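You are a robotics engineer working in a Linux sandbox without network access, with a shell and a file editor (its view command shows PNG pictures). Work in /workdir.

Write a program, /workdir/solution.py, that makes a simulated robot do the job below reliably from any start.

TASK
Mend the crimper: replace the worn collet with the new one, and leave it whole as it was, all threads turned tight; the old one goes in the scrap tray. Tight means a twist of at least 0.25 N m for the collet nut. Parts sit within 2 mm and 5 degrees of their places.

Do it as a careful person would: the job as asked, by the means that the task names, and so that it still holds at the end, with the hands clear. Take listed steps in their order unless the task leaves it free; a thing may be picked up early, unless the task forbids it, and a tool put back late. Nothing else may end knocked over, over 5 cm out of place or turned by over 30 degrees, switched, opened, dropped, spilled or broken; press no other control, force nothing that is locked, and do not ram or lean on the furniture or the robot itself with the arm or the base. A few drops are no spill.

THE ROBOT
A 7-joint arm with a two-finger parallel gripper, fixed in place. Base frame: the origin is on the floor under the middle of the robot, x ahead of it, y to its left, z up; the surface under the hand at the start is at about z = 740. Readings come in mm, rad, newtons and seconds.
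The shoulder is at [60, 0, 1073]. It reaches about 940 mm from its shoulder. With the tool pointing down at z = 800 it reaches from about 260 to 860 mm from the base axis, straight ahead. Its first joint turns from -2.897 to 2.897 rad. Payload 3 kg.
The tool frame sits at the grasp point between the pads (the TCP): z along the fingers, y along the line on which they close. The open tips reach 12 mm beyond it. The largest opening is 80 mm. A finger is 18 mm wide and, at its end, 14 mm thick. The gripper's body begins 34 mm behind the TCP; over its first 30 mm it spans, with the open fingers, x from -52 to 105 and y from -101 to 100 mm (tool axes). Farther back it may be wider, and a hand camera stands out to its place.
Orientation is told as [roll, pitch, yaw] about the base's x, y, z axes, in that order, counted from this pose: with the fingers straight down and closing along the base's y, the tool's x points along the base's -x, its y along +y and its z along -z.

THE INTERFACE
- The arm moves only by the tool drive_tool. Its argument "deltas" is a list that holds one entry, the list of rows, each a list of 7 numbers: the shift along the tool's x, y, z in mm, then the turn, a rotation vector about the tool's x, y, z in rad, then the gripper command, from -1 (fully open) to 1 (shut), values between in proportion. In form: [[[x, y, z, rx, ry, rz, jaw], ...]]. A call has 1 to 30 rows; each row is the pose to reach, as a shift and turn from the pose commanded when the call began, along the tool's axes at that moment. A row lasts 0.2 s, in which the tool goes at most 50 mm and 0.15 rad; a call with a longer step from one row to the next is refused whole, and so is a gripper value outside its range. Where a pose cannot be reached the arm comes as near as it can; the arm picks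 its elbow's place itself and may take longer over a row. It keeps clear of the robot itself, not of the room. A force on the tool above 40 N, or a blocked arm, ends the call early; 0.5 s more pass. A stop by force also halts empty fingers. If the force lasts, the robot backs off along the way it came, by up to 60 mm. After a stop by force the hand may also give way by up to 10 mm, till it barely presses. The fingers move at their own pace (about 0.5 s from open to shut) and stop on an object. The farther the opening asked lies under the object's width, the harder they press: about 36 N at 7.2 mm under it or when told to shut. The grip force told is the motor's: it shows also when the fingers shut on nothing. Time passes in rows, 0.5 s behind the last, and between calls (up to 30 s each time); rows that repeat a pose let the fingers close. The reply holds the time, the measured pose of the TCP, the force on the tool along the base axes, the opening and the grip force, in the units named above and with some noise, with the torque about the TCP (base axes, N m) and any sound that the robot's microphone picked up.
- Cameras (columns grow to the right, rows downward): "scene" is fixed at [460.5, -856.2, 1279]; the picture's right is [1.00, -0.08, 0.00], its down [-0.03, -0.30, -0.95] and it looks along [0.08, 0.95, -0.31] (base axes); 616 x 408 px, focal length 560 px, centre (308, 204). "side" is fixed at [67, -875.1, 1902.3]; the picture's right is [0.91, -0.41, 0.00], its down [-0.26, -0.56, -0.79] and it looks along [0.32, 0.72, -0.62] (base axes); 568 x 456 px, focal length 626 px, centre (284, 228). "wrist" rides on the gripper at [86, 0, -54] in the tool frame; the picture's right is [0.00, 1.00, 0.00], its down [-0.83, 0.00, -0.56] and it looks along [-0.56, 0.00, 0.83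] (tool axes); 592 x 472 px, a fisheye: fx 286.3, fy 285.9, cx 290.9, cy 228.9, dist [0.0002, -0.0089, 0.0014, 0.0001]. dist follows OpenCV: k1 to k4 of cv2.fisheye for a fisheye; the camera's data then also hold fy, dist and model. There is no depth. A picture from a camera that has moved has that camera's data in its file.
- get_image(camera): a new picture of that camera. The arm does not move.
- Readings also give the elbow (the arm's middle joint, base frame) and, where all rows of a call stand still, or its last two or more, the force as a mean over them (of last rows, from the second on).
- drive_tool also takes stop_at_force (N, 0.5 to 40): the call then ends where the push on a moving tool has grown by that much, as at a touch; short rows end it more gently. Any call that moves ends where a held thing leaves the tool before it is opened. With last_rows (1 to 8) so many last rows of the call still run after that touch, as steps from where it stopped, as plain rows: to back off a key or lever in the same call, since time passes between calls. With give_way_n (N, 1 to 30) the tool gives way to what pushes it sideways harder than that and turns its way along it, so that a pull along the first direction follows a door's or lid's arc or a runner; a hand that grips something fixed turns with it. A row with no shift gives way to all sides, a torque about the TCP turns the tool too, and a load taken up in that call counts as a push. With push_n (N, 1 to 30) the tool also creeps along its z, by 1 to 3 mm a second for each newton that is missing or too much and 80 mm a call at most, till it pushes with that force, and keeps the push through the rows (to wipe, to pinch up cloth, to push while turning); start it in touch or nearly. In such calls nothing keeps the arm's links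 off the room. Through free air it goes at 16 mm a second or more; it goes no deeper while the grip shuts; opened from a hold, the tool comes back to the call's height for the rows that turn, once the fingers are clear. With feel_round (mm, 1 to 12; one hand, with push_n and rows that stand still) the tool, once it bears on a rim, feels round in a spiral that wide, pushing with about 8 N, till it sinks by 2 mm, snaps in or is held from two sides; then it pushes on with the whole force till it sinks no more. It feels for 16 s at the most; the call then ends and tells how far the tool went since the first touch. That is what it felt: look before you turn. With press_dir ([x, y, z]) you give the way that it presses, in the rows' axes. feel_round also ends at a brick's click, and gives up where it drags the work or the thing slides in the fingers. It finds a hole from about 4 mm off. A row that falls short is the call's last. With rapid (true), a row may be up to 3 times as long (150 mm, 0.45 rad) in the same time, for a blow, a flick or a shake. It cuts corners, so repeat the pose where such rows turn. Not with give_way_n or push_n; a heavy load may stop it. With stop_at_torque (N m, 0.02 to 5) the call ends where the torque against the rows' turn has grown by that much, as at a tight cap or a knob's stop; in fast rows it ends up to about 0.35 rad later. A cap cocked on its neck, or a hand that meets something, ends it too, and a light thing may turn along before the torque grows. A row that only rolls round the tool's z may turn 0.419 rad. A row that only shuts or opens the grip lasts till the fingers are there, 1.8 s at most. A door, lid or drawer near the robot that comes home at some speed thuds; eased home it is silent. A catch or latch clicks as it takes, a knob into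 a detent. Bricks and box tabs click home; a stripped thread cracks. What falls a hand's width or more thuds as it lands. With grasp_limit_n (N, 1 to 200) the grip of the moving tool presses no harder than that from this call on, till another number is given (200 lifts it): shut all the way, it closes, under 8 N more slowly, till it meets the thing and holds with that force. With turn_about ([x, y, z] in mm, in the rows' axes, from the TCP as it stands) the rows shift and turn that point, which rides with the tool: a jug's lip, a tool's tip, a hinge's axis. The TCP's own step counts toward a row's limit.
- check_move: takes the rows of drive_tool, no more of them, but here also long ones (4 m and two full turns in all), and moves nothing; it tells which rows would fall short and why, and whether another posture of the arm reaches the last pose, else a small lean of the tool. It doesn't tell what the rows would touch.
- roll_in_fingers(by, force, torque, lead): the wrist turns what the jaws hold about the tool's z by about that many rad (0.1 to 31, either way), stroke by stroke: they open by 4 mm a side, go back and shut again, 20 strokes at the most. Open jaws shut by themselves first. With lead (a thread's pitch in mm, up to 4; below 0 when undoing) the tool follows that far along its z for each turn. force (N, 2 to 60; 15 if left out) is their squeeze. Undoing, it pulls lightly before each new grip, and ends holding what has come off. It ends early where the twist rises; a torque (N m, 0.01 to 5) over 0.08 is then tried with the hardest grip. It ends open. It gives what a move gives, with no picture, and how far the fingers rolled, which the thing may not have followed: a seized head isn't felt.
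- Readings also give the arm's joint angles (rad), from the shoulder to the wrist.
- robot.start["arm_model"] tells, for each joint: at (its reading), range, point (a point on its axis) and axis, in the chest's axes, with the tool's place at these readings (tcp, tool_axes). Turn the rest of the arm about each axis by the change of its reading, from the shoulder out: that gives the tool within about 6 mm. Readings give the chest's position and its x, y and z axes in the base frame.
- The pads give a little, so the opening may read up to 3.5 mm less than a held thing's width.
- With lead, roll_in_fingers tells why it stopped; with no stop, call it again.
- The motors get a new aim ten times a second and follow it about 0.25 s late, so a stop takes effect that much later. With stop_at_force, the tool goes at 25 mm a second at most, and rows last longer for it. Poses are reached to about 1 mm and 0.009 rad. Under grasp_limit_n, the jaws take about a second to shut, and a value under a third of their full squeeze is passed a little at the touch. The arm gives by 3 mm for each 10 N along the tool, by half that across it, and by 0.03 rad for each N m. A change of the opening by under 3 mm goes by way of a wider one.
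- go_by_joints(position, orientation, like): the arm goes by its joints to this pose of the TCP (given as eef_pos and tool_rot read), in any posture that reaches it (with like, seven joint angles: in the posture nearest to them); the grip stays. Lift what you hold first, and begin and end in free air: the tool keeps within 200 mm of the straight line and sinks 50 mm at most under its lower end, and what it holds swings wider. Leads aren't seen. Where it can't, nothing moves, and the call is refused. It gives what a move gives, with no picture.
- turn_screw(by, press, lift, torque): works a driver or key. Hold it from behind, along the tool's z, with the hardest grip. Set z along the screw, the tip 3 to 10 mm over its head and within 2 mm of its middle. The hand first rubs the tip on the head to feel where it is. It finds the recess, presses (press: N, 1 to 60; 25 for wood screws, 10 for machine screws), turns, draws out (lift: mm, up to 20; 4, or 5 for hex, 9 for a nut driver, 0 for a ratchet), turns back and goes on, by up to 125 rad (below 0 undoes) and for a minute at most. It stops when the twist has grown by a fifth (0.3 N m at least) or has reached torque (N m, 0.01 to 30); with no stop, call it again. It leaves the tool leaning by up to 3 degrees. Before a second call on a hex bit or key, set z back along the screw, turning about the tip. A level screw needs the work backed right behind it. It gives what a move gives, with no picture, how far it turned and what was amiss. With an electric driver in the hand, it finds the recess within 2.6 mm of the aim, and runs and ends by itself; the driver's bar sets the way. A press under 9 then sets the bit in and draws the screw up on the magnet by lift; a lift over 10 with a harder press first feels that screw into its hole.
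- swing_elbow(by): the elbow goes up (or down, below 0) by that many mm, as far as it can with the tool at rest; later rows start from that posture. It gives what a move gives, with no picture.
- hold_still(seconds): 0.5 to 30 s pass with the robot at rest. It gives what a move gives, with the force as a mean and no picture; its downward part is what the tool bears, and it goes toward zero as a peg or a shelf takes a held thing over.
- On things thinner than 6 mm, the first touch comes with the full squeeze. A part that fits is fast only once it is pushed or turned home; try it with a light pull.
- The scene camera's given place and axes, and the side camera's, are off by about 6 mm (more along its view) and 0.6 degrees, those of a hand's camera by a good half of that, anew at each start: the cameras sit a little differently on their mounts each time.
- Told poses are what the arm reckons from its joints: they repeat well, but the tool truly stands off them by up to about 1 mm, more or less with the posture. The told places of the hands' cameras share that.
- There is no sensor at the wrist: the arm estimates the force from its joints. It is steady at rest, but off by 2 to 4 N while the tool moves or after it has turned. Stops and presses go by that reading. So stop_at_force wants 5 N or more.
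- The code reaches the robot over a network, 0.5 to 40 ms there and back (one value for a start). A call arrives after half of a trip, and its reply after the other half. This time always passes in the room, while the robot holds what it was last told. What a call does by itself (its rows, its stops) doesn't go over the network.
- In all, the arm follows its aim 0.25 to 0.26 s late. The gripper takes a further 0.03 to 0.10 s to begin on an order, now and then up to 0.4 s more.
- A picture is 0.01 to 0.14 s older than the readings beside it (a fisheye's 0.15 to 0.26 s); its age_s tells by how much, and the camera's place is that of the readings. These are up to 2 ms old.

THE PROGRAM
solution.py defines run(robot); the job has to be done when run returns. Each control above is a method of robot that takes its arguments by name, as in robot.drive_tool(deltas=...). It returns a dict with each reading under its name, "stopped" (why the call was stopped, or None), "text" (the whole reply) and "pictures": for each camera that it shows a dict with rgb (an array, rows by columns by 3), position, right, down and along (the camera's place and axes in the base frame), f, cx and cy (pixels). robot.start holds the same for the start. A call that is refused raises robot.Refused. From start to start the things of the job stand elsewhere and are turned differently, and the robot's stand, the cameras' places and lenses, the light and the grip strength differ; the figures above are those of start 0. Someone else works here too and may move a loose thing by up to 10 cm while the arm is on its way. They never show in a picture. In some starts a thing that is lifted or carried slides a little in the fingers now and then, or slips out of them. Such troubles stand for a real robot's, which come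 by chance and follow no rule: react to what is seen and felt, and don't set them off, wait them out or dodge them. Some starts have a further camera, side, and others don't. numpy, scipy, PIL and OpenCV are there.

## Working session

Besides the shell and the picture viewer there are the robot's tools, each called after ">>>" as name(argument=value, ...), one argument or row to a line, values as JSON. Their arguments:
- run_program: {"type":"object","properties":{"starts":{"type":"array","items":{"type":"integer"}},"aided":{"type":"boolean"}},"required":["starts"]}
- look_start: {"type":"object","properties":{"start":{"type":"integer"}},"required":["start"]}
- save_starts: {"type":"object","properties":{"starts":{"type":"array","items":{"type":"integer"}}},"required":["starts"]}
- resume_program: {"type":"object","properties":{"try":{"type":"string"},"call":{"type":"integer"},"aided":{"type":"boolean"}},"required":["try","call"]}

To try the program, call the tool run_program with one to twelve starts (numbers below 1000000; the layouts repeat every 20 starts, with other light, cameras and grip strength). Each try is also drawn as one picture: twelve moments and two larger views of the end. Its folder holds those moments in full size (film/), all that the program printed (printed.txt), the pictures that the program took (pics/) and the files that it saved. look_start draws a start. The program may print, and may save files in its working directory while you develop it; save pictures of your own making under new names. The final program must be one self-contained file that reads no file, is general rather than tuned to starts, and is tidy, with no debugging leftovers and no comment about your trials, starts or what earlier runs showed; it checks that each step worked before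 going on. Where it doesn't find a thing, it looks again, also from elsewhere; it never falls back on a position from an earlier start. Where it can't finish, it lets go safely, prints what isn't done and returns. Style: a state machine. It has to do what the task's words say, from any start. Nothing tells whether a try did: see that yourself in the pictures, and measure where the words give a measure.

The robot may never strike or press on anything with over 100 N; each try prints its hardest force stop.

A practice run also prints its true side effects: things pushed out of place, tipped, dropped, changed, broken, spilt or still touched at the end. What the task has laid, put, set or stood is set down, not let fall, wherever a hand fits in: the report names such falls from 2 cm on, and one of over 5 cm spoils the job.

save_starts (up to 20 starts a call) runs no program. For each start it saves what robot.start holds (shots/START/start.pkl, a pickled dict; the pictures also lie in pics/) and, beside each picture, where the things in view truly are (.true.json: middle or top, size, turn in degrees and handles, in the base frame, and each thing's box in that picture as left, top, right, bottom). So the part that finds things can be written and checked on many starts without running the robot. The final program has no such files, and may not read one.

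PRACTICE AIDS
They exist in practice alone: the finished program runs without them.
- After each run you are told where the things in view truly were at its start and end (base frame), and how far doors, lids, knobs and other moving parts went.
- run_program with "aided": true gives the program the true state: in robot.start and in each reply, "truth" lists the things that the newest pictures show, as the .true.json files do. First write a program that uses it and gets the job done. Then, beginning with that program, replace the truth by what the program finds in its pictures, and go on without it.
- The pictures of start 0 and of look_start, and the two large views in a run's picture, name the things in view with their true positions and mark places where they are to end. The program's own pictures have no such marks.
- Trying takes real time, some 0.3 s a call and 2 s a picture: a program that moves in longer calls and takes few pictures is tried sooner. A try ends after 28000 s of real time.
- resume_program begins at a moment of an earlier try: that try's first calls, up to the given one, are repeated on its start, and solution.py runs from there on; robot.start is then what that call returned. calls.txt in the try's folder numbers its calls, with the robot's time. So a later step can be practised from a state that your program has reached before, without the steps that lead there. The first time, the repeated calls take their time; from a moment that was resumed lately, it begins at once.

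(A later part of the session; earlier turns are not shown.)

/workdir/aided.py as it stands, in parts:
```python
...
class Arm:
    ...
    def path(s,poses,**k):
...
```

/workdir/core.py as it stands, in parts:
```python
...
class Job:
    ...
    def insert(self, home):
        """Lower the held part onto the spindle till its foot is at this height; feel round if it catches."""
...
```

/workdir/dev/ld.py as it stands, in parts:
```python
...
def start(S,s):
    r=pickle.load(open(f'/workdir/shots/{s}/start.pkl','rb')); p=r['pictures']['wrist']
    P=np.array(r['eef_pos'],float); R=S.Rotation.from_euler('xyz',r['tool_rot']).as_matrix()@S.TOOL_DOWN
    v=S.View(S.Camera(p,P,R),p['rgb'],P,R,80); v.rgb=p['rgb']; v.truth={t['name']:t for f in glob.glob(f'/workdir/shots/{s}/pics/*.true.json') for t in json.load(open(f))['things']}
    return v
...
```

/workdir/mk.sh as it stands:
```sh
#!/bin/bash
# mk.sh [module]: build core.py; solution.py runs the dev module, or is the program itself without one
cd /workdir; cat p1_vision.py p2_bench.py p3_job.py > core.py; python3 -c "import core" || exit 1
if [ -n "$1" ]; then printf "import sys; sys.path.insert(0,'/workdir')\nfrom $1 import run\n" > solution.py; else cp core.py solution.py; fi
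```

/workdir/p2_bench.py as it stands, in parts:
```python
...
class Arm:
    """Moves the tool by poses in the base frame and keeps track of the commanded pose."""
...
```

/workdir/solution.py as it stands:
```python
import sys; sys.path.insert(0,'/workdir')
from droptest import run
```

```bash
cd /workdir && cat harness.py droptest.py sm.sh dev/ld.py dev/ed.py
```

```text
"""dev only: runs core with logging of pictures and of estimates against the truth"""
import sys,pickle,time,traceback; sys.path.insert(0,'/workdir')
import numpy as np, cv2, core as S
np.set_printoptions(precision=2,suppress=True,linewidth=200)
class Spy:
    def __init__(s,r): s.r=r; s.start=r.start; s.Refused=r.Refused; s.truth={}; s.n=0; s.last=r.start
    def __getattr__(s,k):
        def f(**kw):
            r=getattr(s.r,k)(**kw)
            if 'eef_pos' in r: s.last=r
            if k=='get_image':
                s.truth={t['name']:t for t in r.get('truth') or []}; s.n+=1; pic=dict(r['pictures']['wrist']); rgb=pic.pop('rgb')
                fr=sys._getframe(2); tag=fr.f_code.co_name; j=s.job
                cv2.imwrite(f'x_{s.n:03d}_{tag}.png',rgb[:,:,::-1])
                pk=lambda b:b and (b.shape.name,b.centre,b.axes)
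                pickle.dump(dict(pic=pic,truth=r.get('truth'),last={k:v for k,v in s.last.items() if k not in('pictures','truth')},cam=(j.camera.place,j.camera.axes,j.camera.cast),held=pk(j.arm.held),
                    bench=j.bench and dict(bodies=[pk(b) for b in j.bench.bodies()],tray=j.bench.tray and (j.bench.tray.centre,np.arctan2(j.bench.tray.axes[1,0],j.bench.tray.axes[0,0])),beyond=np.packbits(j.bench.beyond),aside=np.packbits(j.bench.aside),origin=j.bench.origin,bare=np.packbits(j.bench.bare),pale=np.packbits(j.bench.pale))),open(f'x_{s.n:03d}_{tag}.pkl','wb'))
            elif k=='roll_in_fingers': print('    roll',r.get('fingers rolled'),r['stopped'],r['eef_pos'],r['tool_rot'],r.get('heard') or '')
            elif r.get('heard') or (r['stopped'] and 'as was asked' not in r['stopped']): print('    !',r.get('heard') or '',(r['stopped'] or '')[:90],r['eef_pos'],'o',r['opening'],'t',r['time_s'])
            if k=='drive_tool' and 'out of reach' in r['text']: print('    SHORT',r['eef_pos'],r['tool_rot'],r['joint angles'],[l for l in r['text'].split('\n') if 'out of reach' in l][0][45:140])
            return r
        return f
def tr(spy,b):
    t=spy.truth.get(b.shape.name); return '' if not t else 'err %s true tilt %s'%(b.centre-t['centre'],t['tilt'])
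def make(robot):
    spy=Spy(robot); job=spy.job=S.Job(spy)
    def wrap(name,post):
        f=getattr(job,name)
        def g(*a,**k):
            r=f(*a,**k); post(r,*a); return r
        setattr(job,name,g)
    look=job.look
    def sc(b): return '%.2f'%S.agreement(b,[job.lastview],job.bench.bodies(b.shape))
    init=S.View.__init__
    def vi(v,*a): init(v,*a); job.lastview=v
    S.View.__init__=vi
    wrap('locate',lambda b,s:print('  #%d locate'%spy.n,s.name,b.centre,'lean %.2f'%b.lean,sc(b),tr(spy,b)))
    cand=S.Bench.candidates
    def cd(b,shape,views):
        r=cand(b,shape,views); print('  #%d candidates'%spy.n,[('%.2f'%s,np.round(x.centre).tolist()) for s,x in r[:3]]); return r
    S.Bench.candidates=cd
    wrap('calibrate',lambda r,v,c:print('  calibrated',c.foot,job.camera.place-job.camera.told_place))
    wrap('search',lambda r,s,*a:print('  #%d search'%spy.n,s.name,job.bench.parts[s].centre,job.bench.parts[s].axis,tr(spy,job.bench.parts[s])))
    wrap('inspect',lambda r,g:print('  #%d inspect'%spy.n,g.centre,g.axis,g.shape in job.bench.parts and sc(job.bench.parts[g.shape])))
    wrap('take',lambda r,b:print('    take',job.arm.held.centre,job.arm.held.axis,'o',job.arm.opening,'yaw %.2f tilt %.2f'%(job.arm.yaw,job.arm.tilt)))
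    wrap('check_hold',lambda r,v:print('  #%d hold'%spy.n,job.arm.held.centre,'%.3f'%S.upright_tilt(job.arm.held),'%.2f'%S.agreement(job.arm.load,[v],[]),tr(spy,job.arm.load)))
    td=job.arm.touch_down
    def touch(h,*a,**k):
        r=td(h,*a,**k)
        if job.arm.held: print('    touch',r,'foot',job.arm.load.foot,'lean %.2f'%job.arm.load.lean,'yaw %.2f tilt %.2f'%(job.arm.yaw,job.arm.tilt),'t',job.arm.reading['time_s'])
        elif r: print('    TOUCH empty',job.arm.position,h)
        return r
    job.arm.touch_down=touch
    return job,spy
class Tee:
    def __init__(s): s.f=open('log.txt','w'); s.o=sys.stdout
    def write(s,t): s.f.write(t)
    def flush(s): s.f.flush()
def logged(fn):
    tee=sys.stdout=Tee(); t=time.process_time()
    try: fn()
    except Exception: print('CRASH',traceback.format_exc())
    sys.stdout=tee.o; tee.f.close()
    for l in open('log.txt'):
        if l.startswith(('Setback','Not done','CRASH','Twist','BREAK','DROP')) or 'crack' in l: print(l.rstrip()[:150])
    print('sounds',[l.split()[1] for l in open('log.txt') if l.startswith('    ! ') and l.split()[1] in('pop','snap','thud')],'cpu %.0f'%(time.process_time()-t))
def run(robot):
    job,spy=make(robot); logged(job.run)
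    sys.stdout.flush()
def restore(robot,f):
    """job with the camera and the bench as they were at a saved picture"""
    d=pickle.load(open(f,'rb'))
    if 'wrist' not in (robot.start.get('pictures') or {}):
        r=robot.get_image(camera='wrist'); robot.start['pictures']=r['pictures']
    job,spy=make(robot); job.camera.place,job.camera.axes,job.camera.cast=d['cam']
    sh={s.name:s for s in (S.CRIMPER,S.GUARD,S.NUT,S.RING,S.NEW,S.WORN)}
    mk=lambda b:b and S.Body(sh[b[0]],b[1],b[2]); B=d['bench']; bs=[mk(b) for b in B['bodies']]
    job.bench=b=S.Bench(bs[0]); b.parts={x.shape:x for x in bs[1:]}; b.tray=S.Tray(S.TRAY,np.array([*B['tray'][0][:2],b.table+15]),S.turn(S.UP*B['tray'][1]))
    un=lambda a:np.unpackbits(a)[:b.bare.size].reshape(b.bare.shape)>0
    if 'beyond' in B: b.beyond,b.aside=un(B['beyond']),un(B['aside'])
    b.bare,b.pale=un(B['bare']),un(B['pale']); job.arm.held=mk(d['held']); job.arm.width=0. if job.arm.held else job.arm.opening
    return job,spy
def breakaway(robot,job,forces=(8,12,16,20,24,28,34,200)):
    """dev: undo strokes of 0.5 rad with rising grip; prints how far the nut followed"""
    arm=job.arm; b=job.bench; P=np.array([*b.spindle,b.table+S.NUT.seat+S.NUT.hold])
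    def yaw():
        r=robot.get_image(camera='wrist'); return {x['name']:x for x in r['truth']}['collet nut']['yaw']
    arm.width=61; job.reach_down(P,0); y0=yaw(); out=[]
    for F in forces:
        arm.move(P,-.25); arm.width=0.; arm.move(grasp_limit_n=F); arm.move(); g=arm.reading['grip_force']
        arm.move(yaw=.25,swing=.06); arm.open(61); y=yaw(); out.append((g,y-y0)); 
        if y-y0>40: break
    print('BREAKAWAY from',y0,out); arm.rise(50)
"""dev only: lets parts fall on purpose during carries, to exercise the recovery"""
import sys; sys.path.insert(0,'/workdir')
import numpy as np, core as S, harness as H, json
def run(robot):
    cfg=json.load(open('/workdir/drop.json'))
    job,spy=H.make(robot); arm=job.arm
    rng=np.random.default_rng([cfg['seed'],int(abs(robot.start['eef_pos'][0])*10),int(abs(robot.start['eef_pos'][1])*10),int(robot.start['pictures']['wrist']['rgb'].sum()%9973)])
    left=[cfg['max']]; done={}
    drive=arm.drive
    def d(poses,**o):
        if arm.held and left[0] and np.linalg.norm((poses[-1][0]-arm.position)[:2])>60:
            n=arm.held.shape.name
            if done.get(n,0)<cfg.get('each',1) and rng.random()<cfg['p'].get(n,0):
                done[n]=done.get(n,0)+1; left[0]-=1
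                k=int(rng.integers(0,len(poses))); rows=arm.rows(poses)
                rows=rows[:k+3]
                for r in rows[k:]: r[6]=max(1-2*(arm.opening+14)/80,-1)
                rows+= [rows[-1]]*3
                arm.reading=spy.drive_tool(deltas=[rows]); arm.take_measured_pose()
                print('DROP',n,arm.position)
                arm.reading=spy.drive_tool(deltas=[[[0,0,-30,0,0,0,rows[-1][6]]]*2+[[0,0,-30,0,0,0,1]]*6]); arm.take_measured_pose()
                arm.check_grip(); raise S.Setback('still held?')
        return drive(poses,**o)
    arm.drive=d
    H.logged(job.run); sys.stdout.flush()
#!/bin/bash
# sm.sh RUN [n]: last n lines of a run's log
grep -v "^Done" /workdir/runs/$1/log.txt | tail -${2:-30} | cut -c1-${3:-170}
import sys,pickle,glob,json; sys.path.insert(0,'/workdir')
import numpy as np, cv2
np.set_printoptions(precision=2,suppress=True,linewidth=200)
def load(S,f,cam=None):
    d=pickle.load(open(f[:-4]+'.pkl','rb')); rgb=cv2.imread(f[:-4]+'.png')[:,:,::-1]; r=d['last']
    P=np.array(r['eef_pos'],float); R=S.Rotation.from_euler('xyz',r['tool_rot']).as_matrix()@S.TOOL_DOWN
    cam=cam or S.Camera(d['pic'],P,R); v=S.View(cam,rgb,P,R,r['opening']); v.rgb=rgb; v.truth={t['name']:t for t in d['truth'] or []}; v.f=f; v.d=d
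    return v
def start(S,s):
    r=pickle.load(open(f'/workdir/shots/{s}/start.pkl','rb')); p=r['pictures']['wrist']
    P=np.array(r['eef_pos'],float); R=S.Rotation.from_euler('xyz',r['tool_rot']).as_matrix()@S.TOOL_DOWN
    v=S.View(S.Camera(p,P,R),p['rgb'],P,R,80); v.rgb=p['rgb']; v.truth={t['name']:t for f in glob.glob(f'/workdir/shots/{s}/pics/*.true.json') for t in json.load(open(f))['things']}
    return v
def draw(v,bodies,s=1,at=None,half=70):
    if at is None: box=(0,0,592,472)
    else:
        u=np.clip(v.project(at).astype(int),half,[592-half,472-half]); box=(u[0]-half,u[1]-half,u[0]+half,u[1]+half)
    im=cv2.resize((255*(v.rgb[box[1]:box[3],box[0]:box[2],::-1]/255.)**.7).astype(np.uint8),None,fx=s,fy=s,interpolation=cv2.INTER_CUBIC)
    for b in bodies:
        for u,w in v.outline(b,bodies)[1]: cv2.circle(im,(int((u-box[0]+.5)*s),int((w-box[1]+.5)*s)),1 if s>1.5 else 0,(0,255,0),-1)
    return im
def sheet(ims,cols,f='/workdir/pics/t.png'):
    ims=list(ims)
    while len(ims)%cols: ims.append(ims[0]*0)
    cv2.imwrite(f,np.vstack([np.hstack(ims[i:i+cols]) for i in range(0,len(ims),cols)]))
def loadc(S,f):
    """view with the calibration the run had, plus held body and bench bodies"""
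    v=load(S,f); v.camera.place,v.camera.axes,v.camera.cast=v.d['cam']
    sh={s.name:s for s in (S.CRIMPER,S.GUARD,S.NUT,S.RING,S.NEW,S.WORN)}
    mk=lambda b:b and S.Body(sh[b[0]],b[1],b[2])
    v.held=mk(v.d['held']); v.load=v.held and v.held.moved(v.axes,v.position)
    v.bodies=[mk(b) for b in v.d['bench']['bodies']] if v.d['bench'] else []
    return v
def bench(S,v):
    B=v.d['bench']; b=S.Bench(v.bodies[0]); b.parts={x.shape:x for x in v.bodies[1:]}; b.tray=B['tray']
    if isinstance(b.tray,tuple) and hasattr(S,'Tray'): b.tray=S.Tray(S.TRAY,np.array([*b.tray[0][:2],b.table+15]),S.turn(S.UP*b.tray[1]))
    un=lambda a:np.unpackbits(a)[:b.bare.size].reshape(b.bare.shape)>0
    if 'beyond' in B: b.beyond,b.aside=un(B['beyond']),un(B['aside'])
    b.bare,b.pale=un(B['bare']),un(B['pale']); return b
def hmap(b,h,s=2):
    im=cv2.applyColorMap(np.clip(h*2,0,255).astype(np.uint8),cv2.COLORMAP_TURBO); im[(h==0)&b.bare]=(200,200,200); im[(h==0)&~b.bare]=(60,60,60)
    return cv2.resize(im.transpose(1,0,2)[::-1,::-1],None,fx=s,fy=s,interpolation=cv2.INTER_NEAREST)
def sub(s,a,b,n=1):
    assert s.count(a)==n,(s.count(a),a); return s.replace(a,b)
def between(s,a,b,new):
    i=s.index(a); j=s.index(b,i); return s[:i]+new+s[j:]
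class F:
    def __init__(s,n): s.p='/workdir/'+{1:'p1_vision.py',2:'p2_bench.py',3:'p3_job.py'}.get(n,n); s.t=open(s.p).read()
    def __enter__(s): return s
    def __exit__(s,e,*a):
        if e is None: open(s.p,'w').write(s.t)
    def sub(s,a,b,n=1): s.t=sub(s.t,a,b,n)
    def between(s,a,b,new): s.t=between(s.t,a,b,new)
```

```bash
cd /workdir && cp core.py dev/core_ctx4.py && ./mk.sh && wc -l solution.py
```

```text
1512 solution.py
```

>>> run_program(
  starts=[20,21,22,23,24,25,26,27],
)

```text
start 20: the program ran to its end; ended at 678 s after 326 calls; force stops 1, the hardest at 40 N; side effects: none; picture: runs/034_start20/film.png
truly, at the start (base frame, mm): new collet middle [517.0, 241.0, 759.0], turned 42.0 degrees; collet nut middle [610.0, 320.0, 824.0], turned -90.0 degrees; finger guard middle [610.0, 320.0, 819.0], turned -90.0 degrees; scrap top [643.0, 145.0, 744.0], turned 95.0 degrees; red air hose middle [493.0, -10.0, 743.0]; red plug middle [609.0, 32.0, 746.0], turned -90.0 degrees; red plug middle [609.0, -52.0, 746.0], turned -90.0 degrees; scrap tray middle [643.0, 145.0, 755.0], turned 95.0 degrees; green air hose middle [493.0, -150.0, 743.0]; green plug middle [609.0, -108.0, 746.0], turned -90.0 degrees
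truly, at the end (base frame, mm): new collet middle [610.0, 320.0, 820.0], turned 42.0 degrees; collet nut middle [610.0, 320.0, 824.0], turned 7.0 degrees; finger guard middle [610.0, 320.0, 819.0], turned -90.0 degrees; worn collet middle [643.0, 144.0, 763.0], turned -113.0 degrees; scrap top [644.0, 145.0, 744.0], turned 95.0 degrees; scrap tray middle [644.0, 145.0, 755.0], turned 95.0 degrees; red plug middle [609.0, 32.0, 746.0], turned -90.0 degrees; leaflet middle [870.0, 232.0, 873.0], turned -80.0 degrees; red air hose middle [493.0, -10.0, 743.0]; red plug middle [609.0, -52.0, 746.0], turned -90.0 degrees
Done: find the crimper, the tray and the new collet
Done: take off the finger guard
Done: take off the collet nut
Done: take off the thrust ring
Done: put the worn collet in the scrap tray
Done: fit the new collet
Done: fit the thrust ring
Twist on the collet nut: 0.28 N m
Twist on the collet nut: 0.44 N m
Done: screw the collet nut on and tighten it
Done: fit the finger guard
Done: check the finished job

start 21: the program ran to its end; ended at 533 s after 314 calls; force stops 0; side effects: none; picture: runs/034_start21/film.png
truly, at the start (base frame, mm): new collet middle [549.0, 162.0, 759.0], turned -130.0 degrees; collet nut middle [510.0, 270.0, 824.0], turned -90.0 degrees; finger guard middle [510.0, 270.0, 819.0], turned -90.0 degrees; worn collet middle [510.0, 270.0, 820.0], turned -90.0 degrees; scrap top [580.0, 425.0, 744.0], turned -90.0 degrees; red plug middle [509.0, -102.0, 746.0], turned -90.0 degrees; red air hose middle [393.0, -60.0, 743.0]; red plug middle [509.0, -18.0, 746.0], turned -90.0 degrees; green plug middle [509.0, -158.0, 746.0], turned -90.0 degrees; green air hose middle [393.0, -200.0, 743.0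]; green plug middle [509.0, -242.0, 746.0], turned -90.0 degrees
truly, at the end (base frame, mm): new collet middle [510.0, 270.0, 820.0], turned -108.0 degrees; collet nut middle [510.0, 270.0, 824.0], turned 14.0 degrees; finger guard middle [510.0, 270.0, 819.0], turned -90.0 degrees; worn collet middle [580.0, 426.0, 763.0], turned -90.0 degrees; scrap top [580.0, 425.0, 744.0], turned -90.0 degrees; scrap tray middle [580.0, 425.0, 755.0], turned -90.0 degrees; red plug middle [509.0, -18.0, 746.0], turned -90.0 degrees; red air hose middle [393.0, -60.0, 743.0]; leaflet middle [806.0, 194.0, 873.0], turned -90.0 degrees
Done: find the crimper, the tray and the new collet
Done: take off the finger guard
Done: take off the collet nut
Done: take off the thrust ring
Done: put the worn collet in the scrap tray
Done: fit the new collet
Done: fit the thrust ring
Twist on the collet nut: 0.34 N m
Done: screw the collet nut on and tighten it
Done: fit the finger guard
Done: check the finished job

start 22: the program ran to its end; ended at 539 s after 326 calls; force stops 0; side effects: none; picture: runs/034_start22/film.png
truly, at the start (base frame, mm): new collet middle [702.0, 270.0, 759.0], turned 87.0 degrees; finger guard middle [560.0, 370.0, 819.0], turned -90.0 degrees; scrap top [584.0, 217.0, 744.0], turned 10.0 degrees; scrap tray middle [584.0, 217.0, 755.0], turned 10.0 degrees; red air hose middle [443.0, 40.0, 743.0]; red plug middle [559.0, 82.0, 746.0], turned -90.0 degrees
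truly, at the end (base frame, mm): new collet middle [560.0, 370.0, 820.0], turned 97.0 degrees; collet nut middle [560.0, 370.0, 824.0], turned 8.0 degrees; finger guard middle [560.0, 370.0, 819.0], turned -90.0 degrees; worn collet middle [584.0, 217.0, 763.0], turned -90.0 degrees; scrap top [584.0, 217.0, 744.0], turned 10.0 degrees; scrap tray middle [584.0, 217.0, 755.0], turned 10.0 degrees; red plug middle [559.0, 82.0, 746.0], turned -90.0 degrees; red air hose middle [443.0, 40.0, 743.0]; leaflet middle [853.0, 317.0, 873.0], turned -96.0 degrees; red plug middle [559.0, -2.0, 746.0], turned -90.0 degrees
Done: find the crimper, the tray and the new collet
Done: take off the finger guard
Done: take off the collet nut
Done: take off the thrust ring
Done: put the worn collet in the scrap tray
Done: fit the new collet
Done: fit the thrust ring
Twist on the collet nut: 0.39 N m
Done: screw the collet nut on and tighten it
Done: fit the finger guard
Done: check the finished job

start 23: the program ran to its end; ended at 516 s after 310 calls; force stops 0; side effects: none; picture: runs/034_start23/film.png
truly, at the start (base frame, mm): new collet middle [739.0, 295.0, 759.0], turned -81.0 degrees; collet nut middle [610.0, 320.0, 824.0], turned -90.0 degrees; finger guard middle [610.0, 320.0, 819.0], turned -90.0 degrees; worn collet middle [610.0, 320.0, 820.0], turned -90.0 degrees; scrap top [680.0, 475.0, 744.0], turned -90.0 degrees
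truly, at the end (base frame, mm): new collet middle [610.0, 320.0, 820.0], turned -103.0 degrees; collet nut middle [610.0, 320.0, 824.0], turned 12.0 degrees; finger guard middle [610.0, 320.0, 819.0], turned -90.0 degrees; worn collet middle [679.0, 475.0, 763.0], turned -90.0 degrees; scrap top [680.0, 475.0, 744.0], turned -90.0 degrees; scrap tray middle [680.0, 475.0, 755.0], turned -90.0 degrees; red plug middle [609.0, 32.0, 746.0], turned -90.0 degrees; red air hose middle [493.0, -10.0, 743.0]; leaflet middle [913.0, 308.0, 873.0], turned -98.0 degrees
Done: find the crimper, the tray and the new collet
Done: take off the finger guard
Done: take off the collet nut
Done: take off the thrust ring
Done: put the worn collet in the scrap tray
Done: fit the new collet
Done: fit the thrust ring
Twist on the collet nut: 0.45 N m
Done: screw the collet nut on and tighten it
Done: fit the finger guard
Done: check the finished job

start 24: the program ran to its end; ended at 433 s after 451 calls; force stops 0; side effects: none; picture: runs/034_start24/film.png
truly, at the start (base frame, mm): new collet middle [496.0, 69.0, 759.0], turned -113.0 degrees; collet nut middle [510.0, 170.0, 824.0], turned -90.0 degrees; finger guard middle [510.0, 170.0, 819.0], turned -90.0 degrees; scrap top [580.0, 325.0, 744.0], turned -90.0 degrees; red plug middle [509.0, -118.0, 746.0], turned -90.0 degrees; red air hose middle [393.0, -160.0, 743.0]; red plug middle [509.0, -202.0, 746.0], turned -90.0 degrees; green plug middle [509.0, -258.0, 746.0], turned -90.0 degrees; green air hose middle [393.0, -300.0, 743.0]; green plug middle [509.0, -342.0, 746.0], turned -90.0 degrees
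truly, at the end (base frame, mm): new collet middle [510.0, 170.0, 820.0], turned -171.0 degrees; thrust ring middle [510.0, 170.0, 831.0], turned -90.0 degrees; collet nut middle [281.0, -51.0, 756.0], turned 71.0 degrees; finger guard middle [366.0, 170.0, 769.0], turned -90.0 degrees; worn collet middle [579.0, 326.0, 763.0], turned -90.0 degrees; scrap top [580.0, 325.0, 744.0], turned -90.0 degrees; red air hose middle [393.0, -160.0, 743.0]; red plug middle [509.0, -118.0, 746.0], turned -90.0 degrees; red plug middle [509.0, -202.0, 746.0], turned -90.0 degrees; green air hose middle [393.0, -300.0, 743.0]; green plug middle [509.0, -258.0, 746.0], turned -90.0 degrees; green plug middle [509.0, -342.0, 746.0], turned -90.0 degrees
Done: find the crimper, the tray and the new collet
Done: take off the finger guard
Done: take off the collet nut
Done: take off the thrust ring
Done: put the worn collet in the scrap tray
Done: fit the new collet
Done: fit the thrust ring
Setback (screw the collet nut on and tighten it): the collet nut slipped out of the fingers
Setback (screw the collet nut on and tighten it): the collet nut doesn't stay put
Setback (screw the collet nut on and tighten it): no pose of the hand suits the collet nut
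Setback (screw the collet nut on and tighten it): no pose of the hand suits the collet nut
Setback (screw the collet nut on and tighten it): no pose of the hand suits the collet nut
Setback (screw the collet nut on and tighten it): no pose of the hand suits the collet nut
Not done: screw the collet nut on and tighten it; fit the finger guard; check the finished job

start 25: the program ran to its end; ended at 512 s after 312 calls; force stops 0; side effects: none; picture: runs/034_start25/film.png
truly, at the start (base frame, mm): new collet middle [681.0, 55.0, 759.0], turned 170.0 degrees; finger guard middle [660.0, 170.0, 819.0], turned -90.0 degrees; worn collet middle [660.0, 170.0, 820.0], turned -90.0 degrees; scrap top [730.0, 325.0, 744.0], turned -90.0 degrees
truly, at the end (base frame, mm): new collet middle [660.0, 170.0, 820.0], turned -156.0 degrees; collet nut middle [660.0, 170.0, 824.0], turned 26.0 degrees; finger guard middle [660.0, 170.0, 819.0], turned -90.0 degrees; worn collet middle [730.0, 327.0, 763.0], turned -90.0 degrees; scrap top [731.0, 325.0, 744.0], turned -90.0 degrees; scrap tray middle [731.0, 325.0, 755.0], turned -90.0 degrees; red plug middle [659.0, -118.0, 746.0], turned -90.0 degrees; red air hose middle [543.0, -160.0, 743.0]; leaflet middle [939.0, 90.0, 873.0], turned -89.0 degrees; red plug middle [659.0, -202.0, 746.0], turned -90.0 degrees
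Done: find the crimper, the tray and the new collet
Done: take off the finger guard
Done: take off the collet nut
Done: take off the thrust ring
Done: put the worn collet in the scrap tray
Done: fit the new collet
Done: fit the thrust ring
Twist on the collet nut: 0.40 N m
Done: screw the collet nut on and tighten it
Done: fit the finger guard
Done: check the finished job

start 26: the program ran to its end; ended at 536 s after 327 calls; force stops 0; side effects: none; picture: runs/034_start26/film.png
truly, at the start (base frame, mm): new collet middle [363.0, 389.0, 759.0], turned -66.0 degrees; finger guard middle [510.0, 320.0, 819.0], turned -90.0 degrees; worn collet middle [510.0, 320.0, 820.0], turned -90.0 degrees; scrap top [580.0, 475.0, 744.0], turned -90.0 degrees
truly, at the end (base frame, mm): new collet middle [510.0, 320.0, 820.0], turned -66.0 degrees; collet nut middle [510.0, 320.0, 824.0], turned 8.0 degrees; finger guard middle [510.0, 320.0, 819.0], turned -69.0 degrees; worn collet middle [579.0, 476.0, 763.0], turned -90.0 degrees; scrap top [580.0, 475.0, 744.0], turned -90.0 degrees; scrap tray middle [580.0, 475.0, 755.0], turned -90.0 degrees; red plug middle [509.0, 32.0, 746.0], turned -90.0 degrees; red air hose middle [393.0, -10.0, 743.0]; leaflet middle [799.0, 329.0, 873.0], turned -88.0 degrees; red plug middle [509.0, -52.0, 746.0], turned -90.0 degrees
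Done: find the crimper, the tray and the new collet
Done: take off the finger guard
Done: take off the collet nut
Done: take off the thrust ring
Done: put the worn collet in the scrap tray
Done: fit the new collet
Done: fit the thrust ring
Twist on the collet nut: 0.31 N m
Done: screw the collet nut on and tighten it
Done: fit the finger guard
Done: check the finished job

start 27: the program ran to its end; ended at 591 s after 336 calls; force stops 0; side effects: none; picture: runs/034_start27/film.png
truly, at the start (base frame, mm): new collet middle [503.0, 168.0, 759.0], turned 97.0 degrees; collet nut middle [460.0, 370.0, 824.0], turned -90.0 degrees; finger guard middle [460.0, 370.0, 819.0], turned -90.0 degrees; worn collet middle [460.0, 370.0, 820.0], turned -90.0 degrees; scrap top [530.0, 525.0, 744.0], turned -90.0 degrees; red plug middle [459.0, 82.0, 746.0], turned -90.0 degrees; leaflet middle [710.0, 314.0, 873.0], turned -91.0 degrees; red air hose middle [343.0, 40.0, 743.0]
truly, at the end (base frame, mm): new collet middle [460.0, 370.0, 820.0], turned -32.0 degrees; collet nut middle [460.0, 370.0, 824.0], turned -5.0 degrees; finger guard middle [460.0, 370.0, 819.0], turned -90.0 degrees; worn collet middle [531.0, 526.0, 763.0], turned -90.0 degrees; scrap top [530.0, 525.0, 744.0], turned -90.0 degrees; scrap tray middle [530.0, 525.0, 755.0], turned -90.0 degrees; leaflet middle [710.0, 314.0, 873.0], turned -91.0 degrees; red plug middle [459.0, 82.0, 746.0], turned -90.0 degrees; red air hose middle [343.0, 40.0, 743.0]
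Done: find the crimper, the tray and the new collet
Done: take off the finger guard
Done: take off the collet nut
Done: take off the thrust ring
Done: put the worn collet in the scrap tray
Done: fit the new collet
Done: fit the thrust ring
Twist on the collet nut: 0.34 N m
Done: screw the collet nut on and tighten it
Done: fit the finger guard
Done: check the finished job
```

View /workdir/runs/034_start24/film.png

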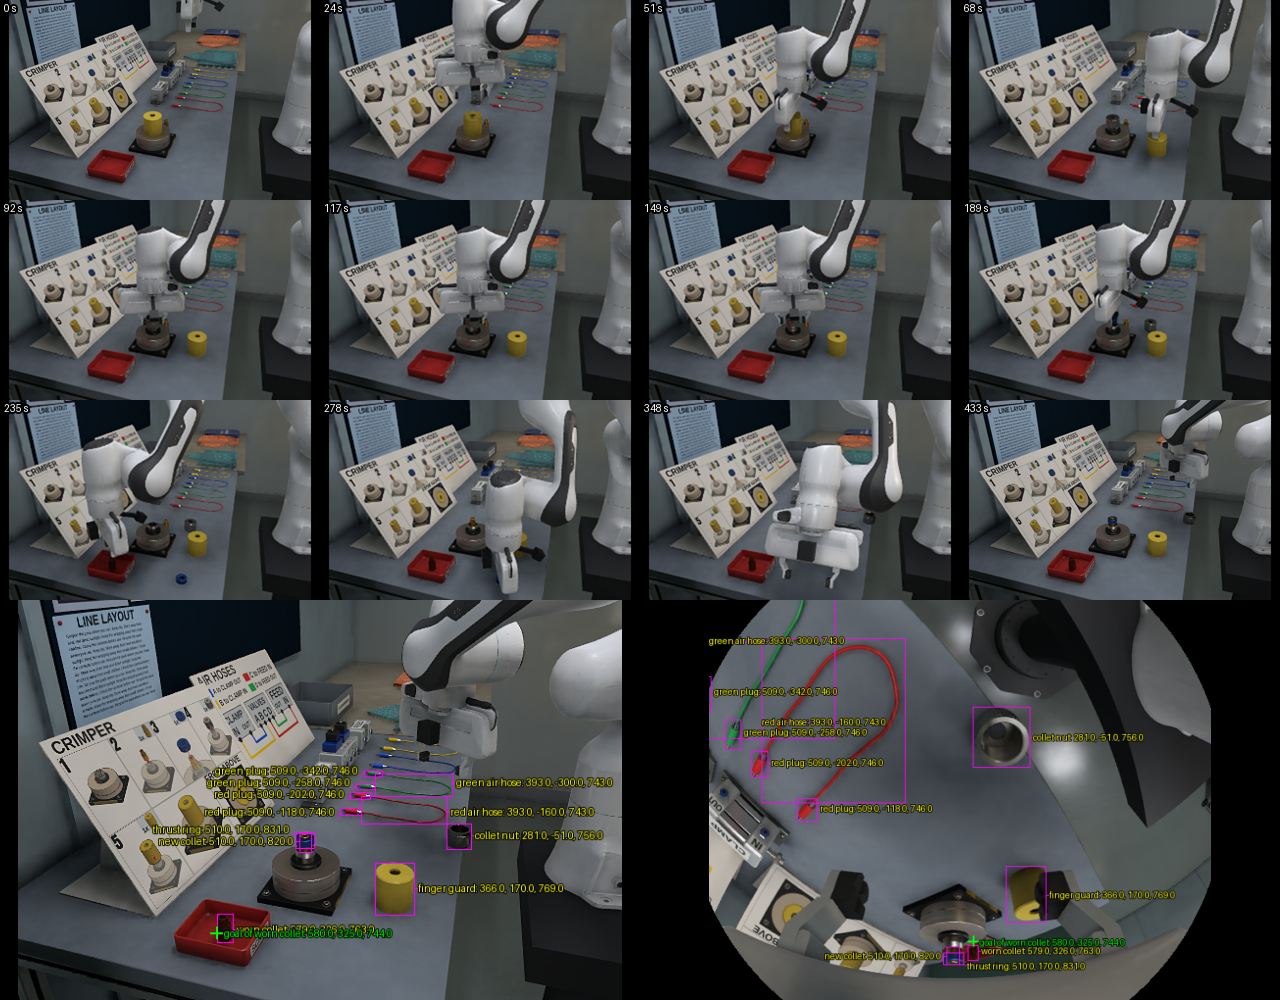

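```bash
cd /workdir && ls runs/034_start24 runs/034_start24/pics | head -120 | tr '\n' ' '; echo; sed -n 200,330p runs/034_start24/calls.txt | cut -c1-110 | tr '\n' ';' | cut -c1-3500
```

```text
runs/034_start24: calls.txt film film.png pics printed.txt solution.py  runs/034_start24/pics: 000_scene.json 000_scene.png 000_side.json 000_side.png 000_wrist.json 000_wrist.png 004_wrist.json 004_wrist.png 008_wrist.json 008_wrist.png 011_wrist.json 011_wrist.png 015_wrist.json 015_wrist.png 019_wrist.json 019_wrist.png 023_wrist.json 023_wrist.png 026_wrist.json 026_wrist.png 030_wrist.json 030_wrist.png 033_wrist.json 033_wrist.png 037_wrist.json 037_wrist.png 041_wrist.json 041_wrist.png 053_wrist.json 053_wrist.png 062_wrist.json 062_wrist.png 066_wrist.json 066_wrist.png 139_wrist.json 139_wrist.png 147_wrist.json 147_wrist.png 151_wrist.json 151_wrist.png 162_wrist.json 162_wrist.png 171_wrist.json 171_wrist.png 176_wrist.json 176_wrist.png 187_wrist.json 187_wrist.png 195_wrist.json 195_wrist.png 197_wrist.json 197_wrist.png 202_wrist.json 202_wrist.png 212_wrist.json 212_wrist.png 222_wrist.json 222_wrist.png 226_wrist.json 226_wrist.png 236_wrist.json 236_wrist.png 246_wrist.json 246_wrist.png 250_wrist.json 250_wrist.png 253_wrist.json 253_wrist.png 266_wrist.json 266_wrist.png 269_wrist.json 269_wrist.png 274_wrist.json 274_wrist.png 277_wrist.json 277_wrist.png 283_wrist.json 283_wrist.png 288_wrist.json 288_wrist.png 291_wrist.json 291_wrist.png 294_wrist.json 294_wrist.png 300_wrist.json 300_wrist.png 306_wrist.json 306_wrist.png 311_wrist.json 311_wrist.png 314_wrist.json 314_wrist.png 317_wrist.json 317_wrist.png 320_wrist.json 320_wrist.png 324_wrist.json 324_wrist.png 327_wrist.json 327_wrist.png 
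200 284.0 s drive_tool;201 285.4 s hold_still;202 285.4 s get_image;203 286.7 s drive_tool;204 288.1 s drive_tool;205 289.0 s drive_tool;206 291.0 s drive_tool;207 292.1 s drive_tool;208 293.7 s drive_tool;209 294.6 s drive_tool;210 295.9 s hold_still;211 296.0 s get_image;212 298.2 s drive_tool;213 299.3 s drive_tool;214 300.6 s hold_still;215 300.7 s get_image;216 302.1 s drive_tool;217 303.5 s hold_still;218 303.5 s get_image;219 304.8 s drive_tool;220 305.8 s drive_tool;221 308.7 s drive_tool;222 310.2 s drive_tool;223 311.4 s drive_tool;224 312.9 s drive_tool;225 315.0 s drive_tool;226 315.9 s drive_tool;227 316.9 s drive_tool;228 318.6 s drive_tool;229 320.0 s hold_still;230 320.0 s get_image;231 322.9 s drive_tool;232 324.2 s hold_still;233 324.3 s get_image;234 329.9 s drive_tool;235 330.8 s drive_tool;236 332.2 s hold_still;237 332.2 s get_image;238 338.1 s drive_tool;239 339.4 s hold_still;240 339.5 s get_image;241 340.2 s check_move;242 341.2 s drive_tool;243 344.5 s drive_tool;244 345.4 s drive_tool;245 346.8 s hold_still;246 346.8 s get_image;247 347.9 s drive_tool;248 352.3 s drive_tool;249 353.6 s hold_still;250 353.6 s get_image;251 356.5 s drive_tool;252 357.9 s hold_still;253 357.9 s get_image;254 364.6 s drive_tool;255 365.9 s hold_still;256 365.9 s get_image;257 367.1 s drive_tool;258 372.6 s drive_tool;259 373.5 s drive_tool;260 374.9 s hold_still;261 374.9 s get_image;262 376.1 s check_move;263 377.1 s drive_tool;264 380.6 s drive_tool;265 381.8 s drive_tool;266 383.1 s hold_still;267 383.1 s get_image;268 384.8 s drive_tool;269 386.5 s drive_tool;270 387.9 s hold_still;271 387.9 s get_image;272 390.8 s drive_tool;273 392.1 s hold_still;274 392.2 s get_image;275 398.1 s drive_tool;276 399.4 s hold_still;277 399.4 s get_image;278 402.4 s drive_tool;279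 403.7 s hold_still;280 403.7 s get_image;281 412.7 s drive_tool;282 414.1 s hold_still;283 414.1 s get_image;284 417.8 s drive_tool;285 419.2 s hold_still;286 419.2 s get_image;287 421.3 s drive_tool;288 422.3 s check_move;289 422.3 s check_move;290 422.4 s check_move;291 422.4 s check_move;292 422.4 s check_move;293 422.4 s check_move;294 422.5 s check_move;295 422.5 s check_move;296 422.5 s check_move;297 422.6 s check_move;298 422.6 s check_move;299 422.6 s check_move;300 422.6 s check_move;301 422.7 s check_move;302 422.7 s check_move;303 422.7 s check_move;304 422.8 s check_move;305 422.8 s check_move;306 422.8 s check_move;307 422.8 s check_move;308 422.9 s check_move;309 422.9 s check_move;310 422.9 s check_move;311 422.9 s check_move;312 423.0 s check_move;313 423.0 s check_move;314 423.0 s check_move;315 423.1 s check_move;316 423.1 s check_move;317 423.1 s check_move;318 423.1 s check_move;319 423.2 s check_move;320 423.2 s check_move;321 423.2 s check_move;322 423.2 s check_move;323 423.3 s check_move;324 423.3 s check_move;325 423.3 s check_move;326 423.4 s check_move;327 423.4 s check_move;328 424.3 s drive_tool;329 425.4 s check_move;330 425.4 s check_move;
```

```bash
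cd /workdir && for f in runs/*/log.txt; do if grep -q "slipped out" $f && ! grep -q "^DROP" $f; then echo "== $f"; grep -B3 -A0 "slipped out" $f | cut -c1-170 | grep -v "^--" | grep -v Done | tail -3; grep -A12 "slipped out" $f | grep -m1 search | cut -c1-150; fi; done; ls runs | wc -l; ls runs | cut -d_ -f1 | uniq -c | tr '\n' ' '
```

```text
== runs/023_start2/log.txt
    take [-2.48  0.    8.42] [ 0.3  -0.   -0.95] o 18.6 yaw 3.00 tilt 0.30
    !  stopped in row 21: the held thing left the tool; the commanded pose is now the measured on [590.5, 348.5, 856.2] o 0.0 t 386.1
Setback (fit the new collet): the new collet slipped out of the fingers
  #62 search new collet [746.66 327.47 749.41] [-0.15 -0.99  0.01] err [ 0.66  0.47 -0.59] true tilt 90
== runs/023_start3/log.txt
    take [0.01 0.   4.5 ] [-0.  0. -1.] o 42.0 yaw 1.58 tilt 0.00
    ! thud stopped in row 14: the held thing left the tool; the commanded pose is now the measured on [476.8, 296.3, 873.8] o 0.0 t 163.8
Setback (take off the collet nut): the collet nut slipped out of the fingers
  #18 search collet nut [511.51 391.1  756.35] [ 0. -0.  1.] err [0.51 1.1  0.35] true tilt 0
== runs/025_start11/log.txt
    take [0.83 0.   8.52] [-0.  0. -1.] o 29.1 yaw 0.00 tilt 0.00
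    ! thud stopped in row 7: the held thing left the tool; the commanded pose is now the measured one [380.9, 360.7, 867.4] o 0.0 t 191.7
Setback (take off the thrust ring): the thrust ring slipped out of the fingers
  #21 search thrust ring [425.05 218.26 745.44] [-0.04 -0.02 -1.  ] err [ 0.05  0.26 -0.56] true tilt 180
== runs/025_start15/log.txt
    take [-0.02  0.    9.01] [-0.  0. -1.] o 18.8 yaw 0.00 tilt 0.00
    !  stopped in row 3: the held thing left the tool; the commanded pose is now the measured one [630.1, 221.9, 855.7] o 0.0 t 214.8
Setback (put the worn collet in the scrap tray): the worn collet slipped out of the fingers
  #36 search worn collet [724.33 186.19 749.46] [0.36 0.93 0.01] err [ 0.33  0.19 -0.54] true tilt 90
== runs/025_start16/log.txt
  #27 hold [-11.87  -0.02   4.67] 1.288 0.81 err [-0.03  0.42 -4.1 ] true tilt 30
    !  stopped in row 8: the held thing left the tool; the commanded pose is now the measured one [501.2, 199.6, 868.6] o 0.0 t 271.9
Setback (take off the thrust ring): the thrust ring slipped out of the fingers
  #21 search thrust ring [721.29  51.18 753.91] [0.26 0.96 0.01] err [ 0.29  0.18 -0.09] true tilt 90
== runs/025_start18/log.txt
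    take [-0.05  0.    9.24] [-0. -0. -1.] o 18.9 yaw 0.00 tilt 0.00
    !  stopped in row 8: the held thing left the tool; the commanded pose is now the measured one [680.0, 375.4, 856.8] o 0.0 t 211.2
Setback (put the worn collet in the scrap tray): the worn collet slipped out of the fingers
  #24 search worn collet [672.38 396.25 753.67] [-0.21 -0.98  0.01] err [ 0.38  0.25 -0.33] true tilt 90
== runs/025_start2/log.txt
    take [-0.01  0.    4.5 ] [ 0.  0. -1.] o 42.4 yaw 1.68 tilt 0.00
    !  stopped in row 9: the held thing left the tool; the commanded pose is now the measured one [512.7, 318.8, 874.0] o 0.0 t 157.1
Setback (take off the collet nut): the collet nut slipped out of the fingers
  #20 search collet nut [455.   294.64 761.15] [-0.12  0.99  0.  ] err [-0.    0.64 -0.85] true tilt 90
== runs/025_start8/log.txt
    take [0.39 0.   8.97] [-0. -0. -1.] o 18.7 yaw -0.00 tilt 0.00
    !  stopped in row 7: the held thing left the tool; the commanded pose is now the measured one [509.5, 170.6, 856.0] o 0.0 t 269.7
Setback (fit the new collet): the new collet slipped out of the fingers
  #15 search finger guard [509.74 169.88 820.1 ] [ 0. -0.  1.] err [-0.26 -0.12  0.1 ] true tilt 0
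== runs/026_start15/log.txt
    take [0.02 0.   4.2 ] [ 0.  0. -1.] o 42.8 yaw -0.00 tilt 0.00
    !  stopped in row 6: the held thing left the tool; the commanded pose is now the measured one [610.3, 171.0, 873.5] o 0.0 t 359.4
Setback (screw the collet nut on and tighten it): the collet nut slipped out of the fingers
  #15 search finger guard [609.97 170.85 820.05] [ 0.   -0.01  1.  ] err [-0.03  0.85  0.05] true tilt 0
== runs/026_start16/log.txt
  #27 locate thrust ring [466.18  56.98 745.74] lean 0.00 0.85 err [ 0.18 -0.02 -0.26] true tilt 0
    take [0.22 0.   7.96] [ 0. -0. -1.] o 29.0 yaw -0.00 tilt 0.00
Setback (fit the thrust ring): the thrust ring slipped out of the fingers
  #31 search thrust ring [463.67 153.49 745.22] [-0.01  0.    1.  ] err [ 0.67  0.49 -0.78] true tilt 0
== runs/026_start18/log.txt
    take [-0.38  0.    7.83] [ 0.  0. -1.] o 29.1 yaw -0.00 tilt 0.00
    !  stopped in row 4: the held thing left the tool; the commanded pose is now the measured one [491.6, 95.6, 866.2] o 0.0 t 273.0
Setback (fit the thrust ring): the thrust ring slipped out of the fingers
  #32 search thrust ring [491.66  91.67 745.43] [-0.01  0.    1.  ] err [-0.34 -0.33 -0.57] true tilt 0
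88
      1 002       1 003       1 004       1 005       1 006       1 007       1 008       1 009       1 010       1 011       4 012       1 013       1 014       4 015       1 016       1 017       1 018       1 019       1 020       1 021       1 022       6 023      12 024      10 025       4 026       1 027       1 028       8 029       1 030       1 031       1 032       8 033       8 034 
```

```bash
cd /workdir && cat > exp10.py <<'E'
import sys; sys.path.insert(0,'/workdir')
import numpy as np, core as S, re
def run(robot):
    arm=S.Arm(robot); print(arm.position,arm.yaw,arm.tilt,robot.start['joint angles'])
    why={}
    for r in (270,285,310,340):
        p=np.array([r*np.cos(-.18),r*np.sin(-.18),757.])
        print('r',r)
        for yaw in (-1.7,-.95,-.18,.6,1.4,2.2,2.96):
            s=''
            for tilt in np.arange(-.6,.91,.15):
                way=[(p+80*S.UP,arm.yaw+(yaw-arm.yaw)*k,tilt*k) for k in (0,.5,1)]
                t=robot.check_move(deltas=[arm.rows([*way,(p,yaw,tilt)])])['text']
                if 'every row is in reach' in t: s+='.'
                else:
                    rows=re.findall(r'[Rr]ow (\d)',t); s+=rows[0] if rows else '?'
                    why.setdefault(re.sub(r'[-\d.]+','#',t)[:330],(r,yaw,tilt,t))
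            print('  yaw %.1f'%yaw,s)
    for k,v in list(why.items())[:5]: print(v[:3],v[3][:420])
E
./mk.sh exp10
```

```text
(no output)
```

>>> resume_program(
  try="034_start24",
  call=287,
)

```text
start 24: the program ran to its end; ended at 430 s after 308 calls; force stops 0; side effects: none; picture: runs/035_start24/film.png
truly, at the start (base frame, mm): new collet middle [496.0, 69.0, 759.0], turned -113.0 degrees; collet nut middle [510.0, 170.0, 824.0], turned -90.0 degrees; finger guard middle [510.0, 170.0, 819.0], turned -90.0 degrees; scrap top [580.0, 325.0, 744.0], turned -90.0 degrees; red plug middle [509.0, -118.0, 746.0], turned -90.0 degrees; red air hose middle [393.0, -160.0, 743.0]; red plug middle [509.0, -202.0, 746.0], turned -90.0 degrees; green plug middle [509.0, -258.0, 746.0], turned -90.0 degrees; green air hose middle [393.0, -300.0, 743.0]; green plug middle [509.0, -342.0, 746.0], turned -90.0 degrees
truly, at the end (base frame, mm): new collet middle [510.0, 170.0, 820.0], turned -171.0 degrees; thrust ring middle [510.0, 170.0, 831.0], turned -90.0 degrees; collet nut middle [281.0, -51.0, 756.0], turned 71.0 degrees; finger guard middle [366.0, 170.0, 769.0], turned -90.0 degrees; worn collet middle [579.0, 326.0, 763.0], turned -90.0 degrees; scrap top [580.0, 325.0, 744.0], turned -90.0 degrees; red air hose middle [393.0, -160.0, 743.0]; red plug middle [509.0, -118.0, 746.0], turned -90.0 degrees; red plug middle [509.0, -202.0, 746.0], turned -90.0 degrees; green air hose middle [393.0, -300.0, 743.0]; green plug middle [509.0, -258.0, 746.0], turned -90.0 degrees; green plug middle [509.0, -342.0, 746.0], turned -90.0 degrees
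[325.4 -59.3 899.3] 0.9009959999973334 0.002 [-1.047, -0.911, 1.147, 3.026, 1.068, 0.963, -1.819]
r 270
  yaw -1.7 11111111111
  yaw -0.9 11111111111
  yaw -0.2 11111111111
  yaw 0.6 11111111111
  yaw 1.4 11111111111
  yaw 2.2 11111111111
  yaw 3.0 11111111111
r 285
  yaw -1.7 11111111111
  yaw -0.9 11111111111
  yaw -0.2 11111111111
  yaw 0.6 11111111111
  yaw 1.4 11111111111
  yaw 2.2 11111111111
  yaw 3.0 11111111111
r 310
  yaw -1.7 11111111111
  yaw -0.9 11111111111
  yaw -0.2 11111111111
  yaw 0.6 11111111111
  yaw 1.4 11111111111
  yaw 2.2 11111111111
  yaw 3.0 11111111111
r 340
  yaw -1.7 ...........
  yaw -0.9 3..........
  yaw -0.2 3..........
  yaw 0.6 ...........
  yaw 1.4 ...........
  yaw 2.2 ...........
  yaw 3.0 ....3333333
(270, -1.7, np.float64(-0.6)) would fall short: row 1, 2, 3, 4 (row 1: joint 2, 4 at its end (1 is at the shoulder); short by 66.0 mm and 0.0 rad; another posture of the arm reaches the last pose)
(270, -1.7, np.float64(0.6000000000000002)) would fall short: row 1, 2 (row 1: joint 2, 4 at its end (1 is at the shoulder); short by 66.0 mm and 0.0 rad; another posture of the arm reaches the last pose)
(270, -0.95, np.float64(-0.6)) would fall short: row 1, 2, 3, 4 (row 1: joint 2, 4 at its end (1 is at the shoulder); short by 66.0 mm and 0.0 rad; no clear posture reaches the last pose from here; it does with the tool turned by [-0.122, 0.175, -0.14] rad about the base axes)
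(270, -0.95, np.float64(0.30000000000000016)) would fall short: row 1, 2, 3 (row 1: joint 2, 4 at its end (1 is at the shoulder); short by 66.0 mm and 0.0 rad; another posture of the arm reaches the last pose)
(270, -0.18, np.float64(-0.6)) would fall short: row 1, 2, 3, 4 (row 1: joint 2, 4 at its end (1 is at the shoulder); short by 66.0 mm and 0.0 rad; no clear posture reaches the last pose from here)
```

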